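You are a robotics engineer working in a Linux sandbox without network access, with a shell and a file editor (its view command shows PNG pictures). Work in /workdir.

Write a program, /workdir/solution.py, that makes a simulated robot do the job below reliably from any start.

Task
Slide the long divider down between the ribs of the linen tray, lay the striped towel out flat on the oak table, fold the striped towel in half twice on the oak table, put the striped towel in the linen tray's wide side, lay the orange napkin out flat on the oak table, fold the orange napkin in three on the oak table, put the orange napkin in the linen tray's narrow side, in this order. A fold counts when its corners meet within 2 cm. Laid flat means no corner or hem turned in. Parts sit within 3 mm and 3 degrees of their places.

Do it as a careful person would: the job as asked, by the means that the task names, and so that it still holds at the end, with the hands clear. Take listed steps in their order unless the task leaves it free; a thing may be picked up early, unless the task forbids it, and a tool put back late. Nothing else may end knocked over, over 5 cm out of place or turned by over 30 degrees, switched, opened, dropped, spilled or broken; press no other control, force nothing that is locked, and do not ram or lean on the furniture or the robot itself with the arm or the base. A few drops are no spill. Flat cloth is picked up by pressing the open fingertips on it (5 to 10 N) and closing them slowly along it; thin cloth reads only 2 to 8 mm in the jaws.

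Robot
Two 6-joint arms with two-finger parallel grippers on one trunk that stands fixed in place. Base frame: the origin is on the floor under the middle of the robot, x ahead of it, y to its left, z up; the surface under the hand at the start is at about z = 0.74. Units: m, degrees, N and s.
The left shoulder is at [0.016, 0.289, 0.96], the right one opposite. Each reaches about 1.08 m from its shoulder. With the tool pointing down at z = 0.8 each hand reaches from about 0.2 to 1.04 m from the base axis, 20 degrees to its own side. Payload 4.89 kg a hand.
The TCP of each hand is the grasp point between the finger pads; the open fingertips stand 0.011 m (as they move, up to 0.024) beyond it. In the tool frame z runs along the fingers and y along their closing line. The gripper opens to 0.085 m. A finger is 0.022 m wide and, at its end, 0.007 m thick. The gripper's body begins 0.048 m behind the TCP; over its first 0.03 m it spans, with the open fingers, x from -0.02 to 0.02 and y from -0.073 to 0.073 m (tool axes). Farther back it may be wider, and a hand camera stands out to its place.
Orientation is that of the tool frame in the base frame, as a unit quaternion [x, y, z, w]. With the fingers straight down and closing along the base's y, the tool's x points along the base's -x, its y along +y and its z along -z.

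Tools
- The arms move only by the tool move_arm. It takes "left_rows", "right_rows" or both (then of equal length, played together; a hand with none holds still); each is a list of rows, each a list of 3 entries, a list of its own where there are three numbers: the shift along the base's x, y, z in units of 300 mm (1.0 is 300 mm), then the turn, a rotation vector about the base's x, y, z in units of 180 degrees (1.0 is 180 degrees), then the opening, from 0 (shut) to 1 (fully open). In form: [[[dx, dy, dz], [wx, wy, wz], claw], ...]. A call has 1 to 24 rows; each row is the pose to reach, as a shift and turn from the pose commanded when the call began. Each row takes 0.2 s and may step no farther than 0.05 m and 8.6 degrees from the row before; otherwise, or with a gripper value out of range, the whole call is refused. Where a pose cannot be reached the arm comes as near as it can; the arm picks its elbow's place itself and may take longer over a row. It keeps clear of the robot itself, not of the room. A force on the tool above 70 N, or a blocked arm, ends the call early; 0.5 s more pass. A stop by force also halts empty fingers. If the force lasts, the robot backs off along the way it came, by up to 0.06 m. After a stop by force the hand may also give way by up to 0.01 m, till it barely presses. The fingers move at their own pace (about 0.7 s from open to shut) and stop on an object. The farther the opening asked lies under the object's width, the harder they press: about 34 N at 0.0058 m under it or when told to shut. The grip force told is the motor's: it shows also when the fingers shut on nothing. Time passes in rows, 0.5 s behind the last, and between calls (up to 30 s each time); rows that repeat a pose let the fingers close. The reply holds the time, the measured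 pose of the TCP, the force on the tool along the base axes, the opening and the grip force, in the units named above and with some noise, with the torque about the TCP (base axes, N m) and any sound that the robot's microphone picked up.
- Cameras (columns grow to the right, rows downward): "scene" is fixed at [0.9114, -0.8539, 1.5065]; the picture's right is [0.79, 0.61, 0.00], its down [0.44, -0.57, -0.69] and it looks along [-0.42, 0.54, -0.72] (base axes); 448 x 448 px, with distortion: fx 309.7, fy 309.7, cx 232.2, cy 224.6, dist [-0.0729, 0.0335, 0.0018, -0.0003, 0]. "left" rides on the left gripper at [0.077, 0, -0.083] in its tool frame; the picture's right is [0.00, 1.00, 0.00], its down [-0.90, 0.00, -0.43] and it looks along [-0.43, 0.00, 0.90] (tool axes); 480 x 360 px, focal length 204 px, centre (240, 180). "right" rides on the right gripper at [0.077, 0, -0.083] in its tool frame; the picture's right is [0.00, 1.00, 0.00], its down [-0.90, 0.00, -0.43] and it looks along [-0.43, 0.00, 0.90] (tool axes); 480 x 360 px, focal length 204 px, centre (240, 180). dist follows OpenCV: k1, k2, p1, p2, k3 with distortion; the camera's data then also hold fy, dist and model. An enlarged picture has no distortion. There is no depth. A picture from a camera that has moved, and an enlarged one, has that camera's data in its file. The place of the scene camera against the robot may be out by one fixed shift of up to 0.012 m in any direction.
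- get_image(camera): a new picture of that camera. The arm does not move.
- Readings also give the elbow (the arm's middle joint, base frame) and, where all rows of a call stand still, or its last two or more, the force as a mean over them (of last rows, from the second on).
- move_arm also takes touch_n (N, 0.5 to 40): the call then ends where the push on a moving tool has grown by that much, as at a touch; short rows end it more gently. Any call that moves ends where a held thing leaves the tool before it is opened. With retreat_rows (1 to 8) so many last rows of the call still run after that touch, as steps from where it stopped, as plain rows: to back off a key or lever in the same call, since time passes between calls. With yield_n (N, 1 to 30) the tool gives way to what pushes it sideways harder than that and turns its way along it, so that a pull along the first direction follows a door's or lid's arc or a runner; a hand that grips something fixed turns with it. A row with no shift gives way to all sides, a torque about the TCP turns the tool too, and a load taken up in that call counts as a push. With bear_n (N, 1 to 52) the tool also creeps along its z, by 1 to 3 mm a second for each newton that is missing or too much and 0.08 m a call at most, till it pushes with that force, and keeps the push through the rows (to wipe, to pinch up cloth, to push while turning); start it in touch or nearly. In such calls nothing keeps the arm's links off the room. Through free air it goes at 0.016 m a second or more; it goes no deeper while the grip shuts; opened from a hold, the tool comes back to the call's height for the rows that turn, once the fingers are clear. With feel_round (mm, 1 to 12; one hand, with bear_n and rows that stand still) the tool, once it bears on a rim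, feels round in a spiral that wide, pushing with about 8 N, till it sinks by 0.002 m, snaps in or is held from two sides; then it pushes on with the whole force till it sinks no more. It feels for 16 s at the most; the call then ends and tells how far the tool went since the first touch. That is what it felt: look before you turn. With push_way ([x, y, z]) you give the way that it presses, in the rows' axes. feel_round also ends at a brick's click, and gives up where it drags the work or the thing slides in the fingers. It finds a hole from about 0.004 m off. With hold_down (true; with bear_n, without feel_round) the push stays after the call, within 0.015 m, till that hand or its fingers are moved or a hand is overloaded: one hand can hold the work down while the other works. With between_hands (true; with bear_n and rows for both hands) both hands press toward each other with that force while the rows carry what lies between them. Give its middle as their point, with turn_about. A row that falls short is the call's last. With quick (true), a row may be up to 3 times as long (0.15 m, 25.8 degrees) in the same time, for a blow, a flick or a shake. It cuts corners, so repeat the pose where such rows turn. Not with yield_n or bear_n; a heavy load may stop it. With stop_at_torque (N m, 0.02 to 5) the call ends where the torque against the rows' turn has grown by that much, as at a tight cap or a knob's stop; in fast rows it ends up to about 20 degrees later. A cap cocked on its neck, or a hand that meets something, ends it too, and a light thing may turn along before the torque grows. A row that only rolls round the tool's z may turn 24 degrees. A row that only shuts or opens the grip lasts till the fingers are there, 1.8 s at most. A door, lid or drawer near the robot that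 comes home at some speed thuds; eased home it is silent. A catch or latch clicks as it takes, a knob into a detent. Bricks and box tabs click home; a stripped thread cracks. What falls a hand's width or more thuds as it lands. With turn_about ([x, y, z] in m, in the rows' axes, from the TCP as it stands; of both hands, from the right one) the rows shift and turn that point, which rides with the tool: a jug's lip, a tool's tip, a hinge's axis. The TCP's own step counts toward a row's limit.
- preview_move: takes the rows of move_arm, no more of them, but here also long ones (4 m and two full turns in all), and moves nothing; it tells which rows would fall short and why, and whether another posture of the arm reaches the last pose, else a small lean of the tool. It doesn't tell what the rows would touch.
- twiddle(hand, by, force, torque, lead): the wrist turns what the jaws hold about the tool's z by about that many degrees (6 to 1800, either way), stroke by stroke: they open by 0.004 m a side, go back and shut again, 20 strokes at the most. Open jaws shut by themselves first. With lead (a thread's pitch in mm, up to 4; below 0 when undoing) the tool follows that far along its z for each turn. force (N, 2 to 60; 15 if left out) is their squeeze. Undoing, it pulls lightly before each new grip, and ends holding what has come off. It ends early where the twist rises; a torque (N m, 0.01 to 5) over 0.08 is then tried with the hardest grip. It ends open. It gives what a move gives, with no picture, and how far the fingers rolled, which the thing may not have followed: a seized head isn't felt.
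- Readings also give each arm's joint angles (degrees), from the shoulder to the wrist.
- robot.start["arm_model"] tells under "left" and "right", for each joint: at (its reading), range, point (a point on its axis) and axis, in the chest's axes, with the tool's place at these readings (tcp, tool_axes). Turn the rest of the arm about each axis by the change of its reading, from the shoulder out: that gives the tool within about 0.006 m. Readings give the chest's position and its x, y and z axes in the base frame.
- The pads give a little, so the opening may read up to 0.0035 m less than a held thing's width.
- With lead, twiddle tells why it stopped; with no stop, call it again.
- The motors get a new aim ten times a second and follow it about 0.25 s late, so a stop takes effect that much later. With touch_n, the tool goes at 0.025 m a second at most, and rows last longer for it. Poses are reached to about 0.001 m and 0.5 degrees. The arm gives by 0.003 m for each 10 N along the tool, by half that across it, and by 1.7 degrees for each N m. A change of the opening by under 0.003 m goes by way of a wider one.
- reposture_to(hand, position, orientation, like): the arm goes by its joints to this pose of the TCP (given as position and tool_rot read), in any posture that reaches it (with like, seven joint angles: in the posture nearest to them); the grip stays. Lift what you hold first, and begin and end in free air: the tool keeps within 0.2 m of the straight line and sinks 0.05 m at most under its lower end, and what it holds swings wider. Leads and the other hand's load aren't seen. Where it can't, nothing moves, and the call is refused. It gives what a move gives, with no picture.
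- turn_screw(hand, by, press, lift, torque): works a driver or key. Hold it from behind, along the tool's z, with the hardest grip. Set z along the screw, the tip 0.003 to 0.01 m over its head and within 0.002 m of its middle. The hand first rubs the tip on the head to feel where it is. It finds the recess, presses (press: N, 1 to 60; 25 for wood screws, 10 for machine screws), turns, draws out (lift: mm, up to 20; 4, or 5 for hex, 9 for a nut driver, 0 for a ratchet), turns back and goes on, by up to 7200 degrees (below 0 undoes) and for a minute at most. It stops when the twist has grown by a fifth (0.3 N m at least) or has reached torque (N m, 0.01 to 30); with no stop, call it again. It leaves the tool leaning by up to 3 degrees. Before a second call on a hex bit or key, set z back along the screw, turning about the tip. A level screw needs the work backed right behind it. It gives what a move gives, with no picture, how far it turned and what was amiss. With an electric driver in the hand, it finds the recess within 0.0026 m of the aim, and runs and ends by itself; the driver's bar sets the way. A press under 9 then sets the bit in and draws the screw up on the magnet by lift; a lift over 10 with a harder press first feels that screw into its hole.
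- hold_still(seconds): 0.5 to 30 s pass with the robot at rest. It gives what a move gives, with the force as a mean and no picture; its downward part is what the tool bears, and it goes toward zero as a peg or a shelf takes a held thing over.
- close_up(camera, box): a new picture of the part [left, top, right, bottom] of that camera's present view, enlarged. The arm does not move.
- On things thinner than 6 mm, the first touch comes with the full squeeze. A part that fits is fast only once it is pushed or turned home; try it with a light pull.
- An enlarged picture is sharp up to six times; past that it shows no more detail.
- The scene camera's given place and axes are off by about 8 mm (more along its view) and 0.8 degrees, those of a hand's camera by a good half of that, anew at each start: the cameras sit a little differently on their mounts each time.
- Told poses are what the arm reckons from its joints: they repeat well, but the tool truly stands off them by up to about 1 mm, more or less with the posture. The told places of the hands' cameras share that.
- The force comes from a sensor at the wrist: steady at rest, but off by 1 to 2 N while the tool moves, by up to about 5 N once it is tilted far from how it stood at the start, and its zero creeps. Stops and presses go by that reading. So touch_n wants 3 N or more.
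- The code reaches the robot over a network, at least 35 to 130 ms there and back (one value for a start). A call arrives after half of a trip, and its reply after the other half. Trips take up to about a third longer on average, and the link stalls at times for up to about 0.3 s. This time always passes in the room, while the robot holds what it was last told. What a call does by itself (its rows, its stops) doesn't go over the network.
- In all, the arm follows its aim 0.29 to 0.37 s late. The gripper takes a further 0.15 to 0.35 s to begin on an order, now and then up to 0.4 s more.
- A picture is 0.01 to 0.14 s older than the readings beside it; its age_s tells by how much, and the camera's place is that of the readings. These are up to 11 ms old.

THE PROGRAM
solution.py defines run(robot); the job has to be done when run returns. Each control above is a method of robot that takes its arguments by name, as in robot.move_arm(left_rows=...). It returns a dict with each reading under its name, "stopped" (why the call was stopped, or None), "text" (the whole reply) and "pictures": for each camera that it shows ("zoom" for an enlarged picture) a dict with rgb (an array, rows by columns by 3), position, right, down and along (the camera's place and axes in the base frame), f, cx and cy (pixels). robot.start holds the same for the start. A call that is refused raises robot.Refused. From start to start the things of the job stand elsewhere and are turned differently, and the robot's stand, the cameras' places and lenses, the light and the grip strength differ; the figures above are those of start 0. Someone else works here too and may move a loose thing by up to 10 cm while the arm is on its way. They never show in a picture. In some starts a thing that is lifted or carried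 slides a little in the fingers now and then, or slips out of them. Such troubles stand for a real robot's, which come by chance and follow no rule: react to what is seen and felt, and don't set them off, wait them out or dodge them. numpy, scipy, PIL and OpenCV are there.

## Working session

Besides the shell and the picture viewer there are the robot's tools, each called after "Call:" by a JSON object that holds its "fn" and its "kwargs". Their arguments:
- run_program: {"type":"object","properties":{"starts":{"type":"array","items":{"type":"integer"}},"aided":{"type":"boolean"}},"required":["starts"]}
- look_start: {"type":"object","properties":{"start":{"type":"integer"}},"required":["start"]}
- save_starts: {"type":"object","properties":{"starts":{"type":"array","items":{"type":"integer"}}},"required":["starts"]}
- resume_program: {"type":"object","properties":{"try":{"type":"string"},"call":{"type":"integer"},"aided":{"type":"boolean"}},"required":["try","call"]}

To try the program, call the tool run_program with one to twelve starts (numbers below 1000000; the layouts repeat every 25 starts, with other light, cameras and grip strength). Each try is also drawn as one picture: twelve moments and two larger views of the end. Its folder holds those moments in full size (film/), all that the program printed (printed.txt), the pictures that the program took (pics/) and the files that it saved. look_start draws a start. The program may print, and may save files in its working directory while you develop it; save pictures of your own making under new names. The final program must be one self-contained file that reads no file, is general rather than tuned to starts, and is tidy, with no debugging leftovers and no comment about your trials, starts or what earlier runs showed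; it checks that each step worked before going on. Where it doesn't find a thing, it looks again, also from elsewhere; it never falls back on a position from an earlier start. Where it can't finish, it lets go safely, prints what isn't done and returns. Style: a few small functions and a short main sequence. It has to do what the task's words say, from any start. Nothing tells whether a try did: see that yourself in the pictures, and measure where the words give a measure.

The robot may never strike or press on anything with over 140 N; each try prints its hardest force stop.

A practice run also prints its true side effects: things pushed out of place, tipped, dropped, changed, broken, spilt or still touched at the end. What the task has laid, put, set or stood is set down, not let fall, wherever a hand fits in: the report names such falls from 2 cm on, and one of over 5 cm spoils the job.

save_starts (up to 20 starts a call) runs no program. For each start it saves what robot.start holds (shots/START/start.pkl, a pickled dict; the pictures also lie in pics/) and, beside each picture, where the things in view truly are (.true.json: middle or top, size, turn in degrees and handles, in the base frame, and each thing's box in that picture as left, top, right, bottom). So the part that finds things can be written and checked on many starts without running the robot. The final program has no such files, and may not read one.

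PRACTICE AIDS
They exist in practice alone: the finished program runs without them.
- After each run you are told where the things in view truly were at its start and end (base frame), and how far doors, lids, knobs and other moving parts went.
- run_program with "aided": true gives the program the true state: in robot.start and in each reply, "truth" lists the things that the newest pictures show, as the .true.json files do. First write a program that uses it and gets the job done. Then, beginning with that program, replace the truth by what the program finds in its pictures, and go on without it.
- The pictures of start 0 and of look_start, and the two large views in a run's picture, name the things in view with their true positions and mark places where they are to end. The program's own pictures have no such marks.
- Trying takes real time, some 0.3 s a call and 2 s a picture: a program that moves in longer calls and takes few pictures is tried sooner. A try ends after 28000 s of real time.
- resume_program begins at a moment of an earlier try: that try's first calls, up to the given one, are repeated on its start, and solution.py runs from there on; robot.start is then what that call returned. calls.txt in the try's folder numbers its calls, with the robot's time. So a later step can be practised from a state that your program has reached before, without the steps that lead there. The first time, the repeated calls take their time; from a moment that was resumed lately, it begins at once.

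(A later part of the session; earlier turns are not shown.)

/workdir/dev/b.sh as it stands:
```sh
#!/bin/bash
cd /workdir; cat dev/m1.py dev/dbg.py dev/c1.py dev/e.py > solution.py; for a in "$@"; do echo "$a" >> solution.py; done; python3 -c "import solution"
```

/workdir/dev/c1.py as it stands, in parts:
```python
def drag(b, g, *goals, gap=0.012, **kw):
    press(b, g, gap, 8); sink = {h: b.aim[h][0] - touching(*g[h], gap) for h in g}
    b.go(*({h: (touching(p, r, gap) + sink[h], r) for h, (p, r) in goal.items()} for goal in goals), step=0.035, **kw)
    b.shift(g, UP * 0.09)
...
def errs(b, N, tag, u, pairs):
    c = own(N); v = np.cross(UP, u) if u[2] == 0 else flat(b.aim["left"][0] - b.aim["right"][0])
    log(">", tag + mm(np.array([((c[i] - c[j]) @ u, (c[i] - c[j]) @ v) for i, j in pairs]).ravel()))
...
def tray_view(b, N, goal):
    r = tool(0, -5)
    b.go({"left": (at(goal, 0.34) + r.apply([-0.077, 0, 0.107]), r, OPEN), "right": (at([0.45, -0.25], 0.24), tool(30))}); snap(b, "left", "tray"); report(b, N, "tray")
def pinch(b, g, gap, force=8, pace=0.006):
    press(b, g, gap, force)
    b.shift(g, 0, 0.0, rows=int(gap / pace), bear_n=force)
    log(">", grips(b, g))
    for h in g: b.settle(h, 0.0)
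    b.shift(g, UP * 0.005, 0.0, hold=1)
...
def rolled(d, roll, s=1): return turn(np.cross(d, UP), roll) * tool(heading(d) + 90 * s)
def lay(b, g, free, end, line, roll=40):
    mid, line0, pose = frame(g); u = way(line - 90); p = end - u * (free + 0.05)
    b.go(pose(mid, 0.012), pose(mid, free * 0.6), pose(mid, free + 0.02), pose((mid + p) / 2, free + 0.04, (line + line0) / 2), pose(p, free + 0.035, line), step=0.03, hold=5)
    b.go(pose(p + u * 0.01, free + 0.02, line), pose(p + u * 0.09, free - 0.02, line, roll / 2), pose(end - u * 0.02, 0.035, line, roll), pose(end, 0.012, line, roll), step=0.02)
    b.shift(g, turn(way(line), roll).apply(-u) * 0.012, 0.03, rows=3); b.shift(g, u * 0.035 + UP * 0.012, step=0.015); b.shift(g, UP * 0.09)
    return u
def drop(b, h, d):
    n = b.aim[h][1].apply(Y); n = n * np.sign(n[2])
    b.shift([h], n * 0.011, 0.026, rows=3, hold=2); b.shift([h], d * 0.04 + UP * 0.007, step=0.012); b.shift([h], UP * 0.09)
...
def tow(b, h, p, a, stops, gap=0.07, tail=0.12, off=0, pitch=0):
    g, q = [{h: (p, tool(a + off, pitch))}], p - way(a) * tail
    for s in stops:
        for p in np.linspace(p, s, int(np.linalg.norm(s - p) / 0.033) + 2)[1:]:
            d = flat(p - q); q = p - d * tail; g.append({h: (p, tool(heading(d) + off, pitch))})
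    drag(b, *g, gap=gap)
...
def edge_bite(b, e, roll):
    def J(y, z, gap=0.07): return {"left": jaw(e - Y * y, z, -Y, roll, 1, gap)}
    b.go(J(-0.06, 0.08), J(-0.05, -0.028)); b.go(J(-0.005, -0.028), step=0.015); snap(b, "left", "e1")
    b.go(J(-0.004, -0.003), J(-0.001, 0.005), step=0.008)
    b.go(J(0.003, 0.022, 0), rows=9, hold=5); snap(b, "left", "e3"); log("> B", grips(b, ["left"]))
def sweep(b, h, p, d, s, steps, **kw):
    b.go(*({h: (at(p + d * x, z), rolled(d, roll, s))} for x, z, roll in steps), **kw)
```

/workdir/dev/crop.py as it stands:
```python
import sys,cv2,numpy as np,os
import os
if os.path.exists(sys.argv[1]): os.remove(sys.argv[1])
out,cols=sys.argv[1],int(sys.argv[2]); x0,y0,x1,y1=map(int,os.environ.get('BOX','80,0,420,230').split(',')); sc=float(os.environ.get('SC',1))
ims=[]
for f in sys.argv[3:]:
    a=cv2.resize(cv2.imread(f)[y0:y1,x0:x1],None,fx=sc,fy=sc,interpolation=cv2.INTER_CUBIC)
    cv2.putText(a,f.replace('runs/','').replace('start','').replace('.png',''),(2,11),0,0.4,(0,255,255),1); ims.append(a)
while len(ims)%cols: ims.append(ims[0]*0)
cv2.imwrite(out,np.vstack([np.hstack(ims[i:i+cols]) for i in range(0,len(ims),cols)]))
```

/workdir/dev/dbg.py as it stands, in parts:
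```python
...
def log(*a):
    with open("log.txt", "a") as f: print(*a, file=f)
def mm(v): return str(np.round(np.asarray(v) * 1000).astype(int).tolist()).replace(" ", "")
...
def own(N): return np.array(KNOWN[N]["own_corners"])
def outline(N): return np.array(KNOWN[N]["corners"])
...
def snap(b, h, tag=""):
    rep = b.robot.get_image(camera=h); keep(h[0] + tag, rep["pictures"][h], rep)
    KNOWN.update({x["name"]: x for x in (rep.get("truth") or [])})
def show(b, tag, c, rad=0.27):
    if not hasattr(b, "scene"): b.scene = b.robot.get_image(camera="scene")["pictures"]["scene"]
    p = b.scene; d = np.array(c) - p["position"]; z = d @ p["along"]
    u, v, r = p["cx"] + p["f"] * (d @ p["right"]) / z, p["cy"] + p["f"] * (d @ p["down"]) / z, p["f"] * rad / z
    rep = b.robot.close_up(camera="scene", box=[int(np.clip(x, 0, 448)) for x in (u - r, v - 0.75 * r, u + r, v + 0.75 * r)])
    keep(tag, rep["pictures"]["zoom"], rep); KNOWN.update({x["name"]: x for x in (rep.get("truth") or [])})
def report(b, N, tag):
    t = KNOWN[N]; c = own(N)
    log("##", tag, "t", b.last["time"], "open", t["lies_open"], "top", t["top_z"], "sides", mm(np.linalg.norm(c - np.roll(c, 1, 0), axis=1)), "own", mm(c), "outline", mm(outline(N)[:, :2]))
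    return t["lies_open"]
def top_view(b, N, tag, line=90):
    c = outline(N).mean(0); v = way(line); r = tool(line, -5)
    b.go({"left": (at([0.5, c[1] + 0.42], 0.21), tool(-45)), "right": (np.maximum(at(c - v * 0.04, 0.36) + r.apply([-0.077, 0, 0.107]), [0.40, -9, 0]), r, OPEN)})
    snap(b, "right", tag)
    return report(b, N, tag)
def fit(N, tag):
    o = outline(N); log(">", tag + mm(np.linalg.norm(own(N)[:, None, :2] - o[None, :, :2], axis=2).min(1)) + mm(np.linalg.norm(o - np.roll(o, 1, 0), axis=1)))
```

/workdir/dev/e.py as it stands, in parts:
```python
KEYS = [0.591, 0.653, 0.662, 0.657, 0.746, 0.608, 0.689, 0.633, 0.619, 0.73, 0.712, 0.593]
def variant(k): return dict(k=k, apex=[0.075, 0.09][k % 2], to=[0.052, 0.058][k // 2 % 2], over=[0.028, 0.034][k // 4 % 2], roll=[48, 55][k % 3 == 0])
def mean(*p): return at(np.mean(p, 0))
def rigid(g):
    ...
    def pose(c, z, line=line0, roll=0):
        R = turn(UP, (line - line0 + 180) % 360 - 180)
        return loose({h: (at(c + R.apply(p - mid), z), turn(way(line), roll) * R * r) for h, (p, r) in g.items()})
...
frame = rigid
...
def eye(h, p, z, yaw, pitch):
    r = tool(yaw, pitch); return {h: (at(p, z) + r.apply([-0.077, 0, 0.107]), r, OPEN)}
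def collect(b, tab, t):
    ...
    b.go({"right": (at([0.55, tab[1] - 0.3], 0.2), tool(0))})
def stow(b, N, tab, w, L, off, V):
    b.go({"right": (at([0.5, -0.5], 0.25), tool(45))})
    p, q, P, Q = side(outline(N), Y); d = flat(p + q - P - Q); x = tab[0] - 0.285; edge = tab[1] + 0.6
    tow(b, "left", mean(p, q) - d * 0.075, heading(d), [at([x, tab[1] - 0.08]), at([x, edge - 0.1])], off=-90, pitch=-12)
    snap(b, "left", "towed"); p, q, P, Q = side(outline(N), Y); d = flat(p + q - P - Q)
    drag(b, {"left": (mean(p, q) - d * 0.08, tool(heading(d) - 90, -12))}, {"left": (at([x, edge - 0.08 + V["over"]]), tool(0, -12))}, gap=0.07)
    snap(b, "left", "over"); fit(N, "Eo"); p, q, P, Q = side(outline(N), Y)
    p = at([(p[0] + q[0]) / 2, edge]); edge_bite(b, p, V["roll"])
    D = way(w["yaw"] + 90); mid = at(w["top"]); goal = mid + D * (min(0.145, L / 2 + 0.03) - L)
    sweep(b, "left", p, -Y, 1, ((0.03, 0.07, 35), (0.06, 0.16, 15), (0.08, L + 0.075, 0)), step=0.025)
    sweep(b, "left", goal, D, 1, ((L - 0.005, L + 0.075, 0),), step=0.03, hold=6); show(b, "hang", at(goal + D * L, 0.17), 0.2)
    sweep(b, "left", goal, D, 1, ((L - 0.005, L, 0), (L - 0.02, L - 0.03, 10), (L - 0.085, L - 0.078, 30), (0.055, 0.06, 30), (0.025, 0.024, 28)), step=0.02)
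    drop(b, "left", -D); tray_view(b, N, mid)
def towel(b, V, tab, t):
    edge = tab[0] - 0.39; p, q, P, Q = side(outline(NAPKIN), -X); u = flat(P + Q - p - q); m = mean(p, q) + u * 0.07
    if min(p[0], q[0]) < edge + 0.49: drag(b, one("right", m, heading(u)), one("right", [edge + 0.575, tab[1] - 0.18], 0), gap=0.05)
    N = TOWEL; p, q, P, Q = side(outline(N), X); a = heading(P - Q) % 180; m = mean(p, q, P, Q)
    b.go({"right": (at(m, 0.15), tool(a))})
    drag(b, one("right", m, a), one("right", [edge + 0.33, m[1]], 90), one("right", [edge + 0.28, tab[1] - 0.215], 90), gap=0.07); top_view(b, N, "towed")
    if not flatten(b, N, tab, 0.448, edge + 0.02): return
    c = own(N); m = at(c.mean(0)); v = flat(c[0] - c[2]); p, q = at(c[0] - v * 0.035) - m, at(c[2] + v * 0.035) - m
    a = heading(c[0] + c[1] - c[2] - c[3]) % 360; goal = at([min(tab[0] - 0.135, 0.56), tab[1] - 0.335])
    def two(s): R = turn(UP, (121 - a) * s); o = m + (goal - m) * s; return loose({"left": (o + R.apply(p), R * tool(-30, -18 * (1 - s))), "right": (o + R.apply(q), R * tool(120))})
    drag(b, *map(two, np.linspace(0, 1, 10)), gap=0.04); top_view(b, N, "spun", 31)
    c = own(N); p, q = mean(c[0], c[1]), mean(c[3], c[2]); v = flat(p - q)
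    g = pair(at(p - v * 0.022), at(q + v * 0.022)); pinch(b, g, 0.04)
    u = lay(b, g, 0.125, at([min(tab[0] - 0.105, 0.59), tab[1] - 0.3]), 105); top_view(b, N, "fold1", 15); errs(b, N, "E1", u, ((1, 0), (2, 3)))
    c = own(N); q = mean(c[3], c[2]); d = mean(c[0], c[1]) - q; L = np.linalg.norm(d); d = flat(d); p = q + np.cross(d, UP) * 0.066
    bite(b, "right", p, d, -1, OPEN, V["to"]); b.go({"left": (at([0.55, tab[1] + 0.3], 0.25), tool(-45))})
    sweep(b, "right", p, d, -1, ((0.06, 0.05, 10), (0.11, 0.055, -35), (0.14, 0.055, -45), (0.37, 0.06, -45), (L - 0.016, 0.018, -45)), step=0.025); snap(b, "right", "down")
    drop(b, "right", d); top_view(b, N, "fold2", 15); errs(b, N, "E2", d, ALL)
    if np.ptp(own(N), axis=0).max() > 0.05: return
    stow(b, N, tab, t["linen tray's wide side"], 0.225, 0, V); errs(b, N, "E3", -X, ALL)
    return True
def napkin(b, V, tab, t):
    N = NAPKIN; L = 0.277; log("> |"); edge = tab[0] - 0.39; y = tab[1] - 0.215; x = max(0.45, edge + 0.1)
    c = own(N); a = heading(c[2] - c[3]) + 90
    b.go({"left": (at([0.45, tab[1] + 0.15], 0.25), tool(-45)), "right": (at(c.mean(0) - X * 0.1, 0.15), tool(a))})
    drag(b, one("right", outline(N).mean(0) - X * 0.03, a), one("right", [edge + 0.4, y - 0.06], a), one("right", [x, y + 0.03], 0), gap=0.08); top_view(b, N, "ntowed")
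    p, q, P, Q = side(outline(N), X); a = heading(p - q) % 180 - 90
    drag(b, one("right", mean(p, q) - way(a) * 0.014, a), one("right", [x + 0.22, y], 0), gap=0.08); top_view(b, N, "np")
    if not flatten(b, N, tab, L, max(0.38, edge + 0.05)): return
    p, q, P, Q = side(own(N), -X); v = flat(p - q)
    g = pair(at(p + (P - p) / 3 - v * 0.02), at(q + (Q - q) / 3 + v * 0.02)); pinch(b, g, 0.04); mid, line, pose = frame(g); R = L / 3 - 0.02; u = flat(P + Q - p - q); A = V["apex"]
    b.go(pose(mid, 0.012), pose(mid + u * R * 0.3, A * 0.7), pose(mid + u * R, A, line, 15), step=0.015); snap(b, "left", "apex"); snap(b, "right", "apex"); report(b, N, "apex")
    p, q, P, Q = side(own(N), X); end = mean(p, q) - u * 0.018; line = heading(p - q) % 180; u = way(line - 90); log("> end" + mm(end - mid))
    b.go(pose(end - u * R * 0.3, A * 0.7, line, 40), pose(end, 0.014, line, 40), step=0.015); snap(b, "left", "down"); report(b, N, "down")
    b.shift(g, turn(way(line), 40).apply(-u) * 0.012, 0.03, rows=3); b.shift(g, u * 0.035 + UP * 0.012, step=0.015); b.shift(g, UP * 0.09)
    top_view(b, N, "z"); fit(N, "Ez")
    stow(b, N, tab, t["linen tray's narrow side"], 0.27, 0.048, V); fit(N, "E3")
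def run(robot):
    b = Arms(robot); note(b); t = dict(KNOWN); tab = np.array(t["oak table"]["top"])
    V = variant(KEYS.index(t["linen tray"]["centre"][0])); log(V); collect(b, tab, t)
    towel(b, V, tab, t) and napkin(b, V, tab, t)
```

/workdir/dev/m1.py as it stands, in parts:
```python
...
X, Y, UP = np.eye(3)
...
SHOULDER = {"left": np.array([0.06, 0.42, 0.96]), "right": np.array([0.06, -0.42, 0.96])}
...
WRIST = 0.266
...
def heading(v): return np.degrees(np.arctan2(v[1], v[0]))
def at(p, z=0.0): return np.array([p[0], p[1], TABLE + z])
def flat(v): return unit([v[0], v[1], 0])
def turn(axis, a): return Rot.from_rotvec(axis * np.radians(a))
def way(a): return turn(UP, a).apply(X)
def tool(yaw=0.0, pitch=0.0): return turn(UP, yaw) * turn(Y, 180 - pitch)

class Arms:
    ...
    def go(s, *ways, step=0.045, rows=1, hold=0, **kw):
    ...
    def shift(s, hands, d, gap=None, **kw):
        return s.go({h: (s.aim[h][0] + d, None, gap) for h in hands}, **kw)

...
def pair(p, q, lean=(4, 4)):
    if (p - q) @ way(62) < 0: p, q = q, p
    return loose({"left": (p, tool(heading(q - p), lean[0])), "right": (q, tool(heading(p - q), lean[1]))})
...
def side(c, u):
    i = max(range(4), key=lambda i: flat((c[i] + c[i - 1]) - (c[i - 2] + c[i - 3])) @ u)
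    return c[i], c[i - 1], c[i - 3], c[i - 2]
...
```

View /tmp/c.png

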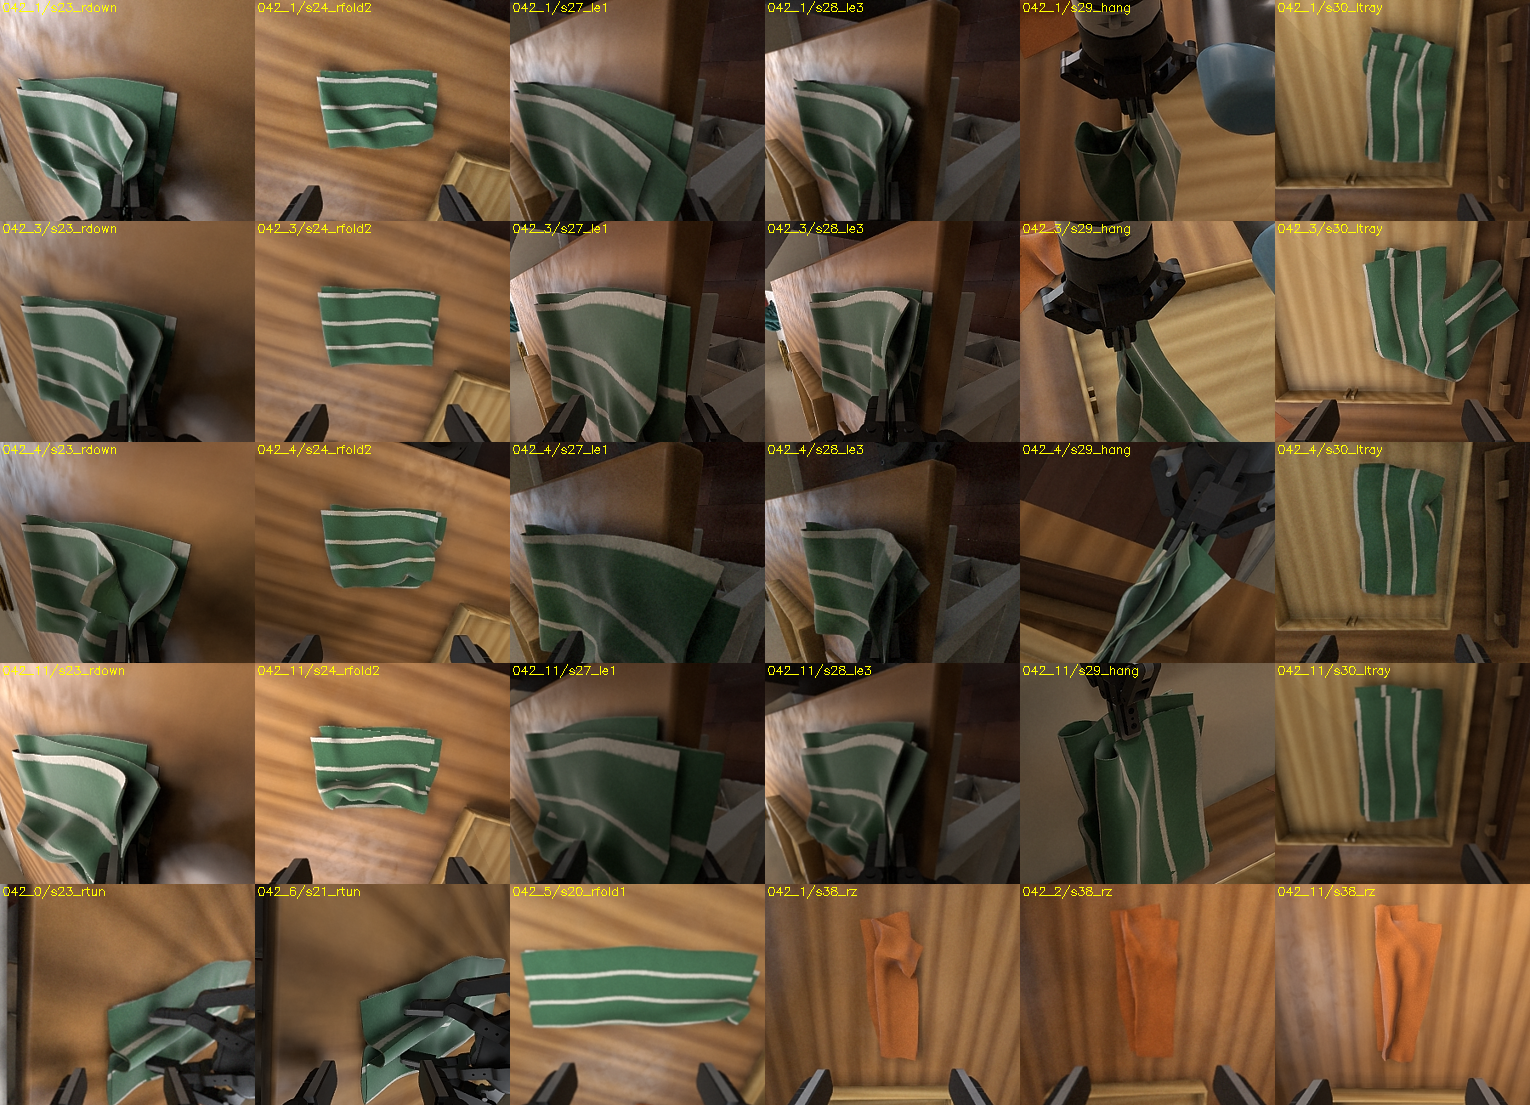

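```bash
cd /workdir && for s in 1 2 3 11; do grep -E '## (flat|apex|down|z) ' runs/042_start$s/log.txt | tail -4 | awk '{print $2,$12,$14}'; done; grep -E '## (spun|fold1)' runs/042_start5/log.txt | awk '{print $2,$12,$14}'; SC=1.0 BOX=90,100,390,300 python3 dev/crop.py /tmp/c.png 5 runs/042_start{1,2,3,4,11}/s*lapex.png runs/042_start{1,2,3,4,11}/s*rapex.png runs/042_start{1,2,3,4,11}/s*ldown.png
```

```text
flat [[398,5,741],[388,-260,741],[665,-281,741],[669,-9,741]] [[388,-260],[665,-281],[669,-9],[398,5]]
apex [[555,2,765],[522,-237,759],[655,-284,741],[645,-11,741]] [[539,-262],[655,-284],[645,-11],[551,1]]
down [[566,-11,757],[559,-245,741],[672,-286,741],[642,-17,741]] [[566,-11],[585,-298],[672,-286],[642,-17]]
z [[564,-14,757],[556,-243,741],[672,-287,741],[641,-19,741]] [[564,-14],[585,-298],[672,-287],[642,-19]]
flat [[398,154,741],[389,-111,741],[667,-132,741],[667,142,741]] [[389,-111],[667,-132],[667,142],[398,154]]
apex [[546,156,747],[525,-102,741],[660,-133,741],[648,141,741]] [[546,156],[529,-109],[660,-133],[648,141]]
down [[564,147,741],[564,-121,741],[672,-143,741],[657,128,741]] [[564,147],[586,-148],[672,-143],[657,128]]
z [[560,141,741],[561,-125,741],[681,-141,741],[657,126,741]] [[560,141],[561,-125],[681,-141],[657,126]]
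flat [[397,60,741],[383,-207,741],[661,-231,741],[668,41,741]] [[383,-207],[661,-231],[668,41],[397,60]]
apex [[542,65,767],[497,-201,741],[641,-232,741],[650,42,741]] [[497,-201],[641,-232],[650,42],[542,65]]
down [[570,58,760],[526,-208,741],[641,-232,741],[650,41,741]] [[526,-208],[641,-232],[650,41],[570,58]]
z [[561,60,757],[526,-208,741],[641,-232,741],[650,41,741]] [[526,-208],[641,-232],[650,41],[561,60]]
flat [[399,102,741],[386,-165,741],[665,-180,741],[668,90,741]] [[386,-165],[665,-180],[668,90],[399,102]]
apex [[550,108,765],[540,-164,748],[621,-196,741],[653,75,741]] [[536,-162],[621,-196],[653,75],[545,104]]
down [[585,91,744],[527,-172,741],[628,-205,741],[655,63,741]] [[527,-172],[628,-205],[655,63],[585,91]]
z [[579,92,741],[530,-174,741],[640,-201,741],[654,64,741]] [[530,-174],[640,-201],[654,64],[579,92]]
spun [[446,51,741],[203,-110,741],[438,-485,741],[684,-322,741]] [[203,-110],[438,-485],[684,-322],[446,51]]
fold1 [[323,21,741],[297,3,741],[408,-429,741],[403,-421,741]] [[297,3],[408,-429],[550,-398],[432,22]]
```

View /tmp/c.png

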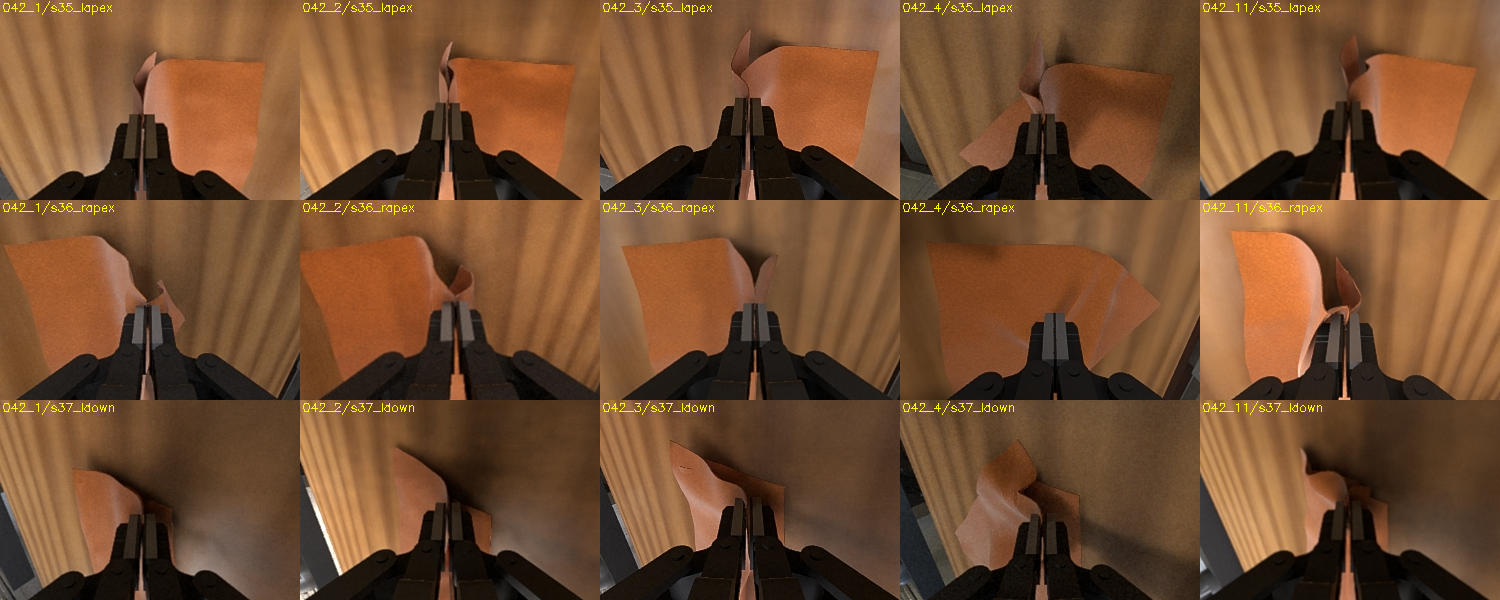

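```bash
cd /workdir && cp dev/e.py dev/e42.py && python3 - <<'E'
s=open('dev/e42.py').read()
a=s.index('def variant'); b=s.index('def mean')
s=s[:a]+'def variant(k): return dict(k=k, arc=[0.055, 0.09, 0.15][k % 3], two=k % 2, gap=[0.04, 0.055][k // 2 % 2], wipe=k // 6)\n'+s[b:]
a=s.index('def stow'); b=s.index('def towel')
s=s[:a]+'''def overhang(b, N, tab, over):
    x = tab[0] - 0.29; edge = tab[1] + 0.6
    p, q, P, Q = side(outline(N), Y); d = flat(p + q - P - Q); m = mean(p, q) - d * 0.075
    tow(b, "left", m, heading(d), [at([x - 0.015, tab[1] + 0.02])] * int(m[1] < tab[1]) + [at([x, edge - 0.1])], off=-90, pitch=-12, tail=0.2)
    snap(b, "left", "towed"); p, q, P, Q = side(outline(N), Y); d = flat(p + q - P - Q); x = mean(p, q)[0]
    drag(b, {"left": (mean(p, q) - d * 0.08, tool(0, -12))}, {"left": (at([x, edge + over]) - d * 0.08, tool(0, -12))}, gap=0.07)
    snap(b, "left", "over"); fit(N, "Eo"); p, q, P, Q = side(outline(N), Y)
    e = at([(p[0] + q[0]) / 2, edge]); edge_bite(b, e, 52)
    return e, mean(p, q), mean(P, Q)
def spare(p, r):
    for a in range(0, 30, 2):
        q = turn(Y, a) * r
        if np.linalg.norm((p - q.apply(UP * WRIST) - SHOULDER["left"])[:2]) > 0.3: break
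    return {"left": (p, q)}
def stow(b, N, tab, w, L, V):
    b.go({"right": (at([0.5, -0.5], 0.25), tool(45))})
    p = overhang(b, N, tab, 0.027)[0]
    D = way(w["yaw"] + 90); mid = at(w["top"]); end = max(0.145 - L, -0.11) + 0.025; free = L - 0.02
    sweep(b, "left", p, -Y, 1, ((0.03, 0.07, 35), (0.06, 0.16, 15), (0.08, L + 0.075, 0)), step=0.025)
    x = 0.2 if V["wipe"] else 0.15
    sweep(b, "left", mid, D, 1, ((x, L + 0.075, 15),), step=0.03, hold=6); show(b, "hang", at(mid + D * x, 0.17), 0.2)
    sweep(b, "left", mid, D, 1, ((x, free + 0.015, 20), (0.095, free - 0.02, 30), (0.135 - free + 0.05, 0.045, 30), (end + 0.015, 0.026, 28), (end, 0.024, 28)), step=0.02)
    drop(b, "left", -D); tray_view(b, N, mid)
'''+s[b:]
a=s.index('    u = lay(b, g, 0.125'); b=s.index('def napkin')
s=s[:a]+'''    u = lay(b, g, 0.125, at([tab[0] - 0.135, tab[1] - 0.3]), 105); top_view(b, N, "fold1", 15); errs(b, N, "E1", u, ((1, 0), (2, 3)))
    b.go({"right": (at([0.5, -0.5], 0.25), tool(45))})
    e, p, q = overhang(b, N, tab, 0.024); L = 0.448; d = flat(q - p); A = V["arc"]
    b.go(*(spare(at(q + d * (x - L), z), rolled(-Y, roll, 1)) for x, z, roll in ((0.06, 0.05, 10), (0.11, min(A, 0.09), -35), (0.14, min(A, 0.115), -45), (0.19, A, -45), (0.25, A, -45), (0.31, min(A, 0.13), -45), (0.37, min(A, 0.08), -45), (L - 0.02, 0.018, -45))), step=0.025); snap(b, "left", "down2")
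    drop(b, "left", d); b.go(eye("left", q + Y * 0.11 + X * 0.03, 0.28, 0, -10)); snap(b, "left", "fold2"); report(b, N, "fold2"); errs(b, N, "E2", d, ((0, 3), (1, 3), (2, 3)))
    stow(b, N, tab, t["linen tray's wide side"], 0.222, V); errs(b, N, "E3", X, ((0, 3), (1, 3), (2, 3)))
    return True
'''+s[b:]
a=s.index('    p, q, P, Q = side(own(N), -X); v = flat(p - q)'); b=s.index('def run')
s=s[:a]+'''    def line_at(t):
        p, q, P, Q = side(outline(N), -X); p, q = sorted((at(p + (P - p) * t), at(q + (Q - q) * t)), key=lambda p: -p[1]); v = flat(p - q)
        return pair(p - v * 0.022, q + v * 0.033)
    g = line_at(1 / 3); pinch(b, g, V["gap"]); mid, line, pose = frame(g); H = V["gap"] / 2; R = L / 3 - H; u = way(line - 90); A = R + 0.008
    if V["two"]:
        lay(b, g, L * 2 / 3 - H, at([0.6, y - 0.02]), 90); top_view(b, N, "z1")
        g = line_at(0.5); g = {h: (p, turn(Y, -1.5) * r) for h, (p, r) in g.items()}; pinch(b, g, V["gap"])
        lay(b, g, R, at([0.58, y - 0.02]), 100)
    else:
        b.go(pose(mid, 0.012), pose(mid + u * R * 0.3, A * 0.7), pose(mid + u * R, A, line, 15), step=0.015); snap(b, "right", "apex"); report(b, N, "apex")
        p, q, P, Q = side(own(N), X); end = mean(p, q) - u * H + Y * 0.0055; line = heading(p - q) % 180; u = way(line - 90)
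        b.go(pose(end - u * R * 0.35, A * 0.65, line, 40), pose(end, 0.018, line, 40), step=0.015); snap(b, "right", "down"); report(b, N, "down")
        b.shift(g, turn(way(line), 40).apply(-u) * 0.012, 0.03, rows=3); b.shift(g, u * 0.035 + UP * 0.02, step=0.015); b.shift(g, UP * 0.09)
    def Z(tag, u): fit(N, tag); errs(b, N, "H", u, ((1, 0), (2, 3)))
    top_view(b, N, "z"); report(b, N, "z"); fit(N, "Ez"); log("> H" + mm(np.linalg.norm((own(N) - np.roll(own(N), 1, 0))[:, :2], axis=1)))
    stow(b, N, tab, t["linen tray's narrow side"], 0.27, V); fit(N, "E3"); log("> H" + mm(np.linalg.norm((own(N) - np.roll(own(N), 1, 0))[:, :2], axis=1)))
'''+s[b:]
s=s.replace('log(V); collect(b, tab, t)','log(V)')
open('dev/e.py','w').write(s)
E
bash dev/b.sh
```

```text
(no output)
```

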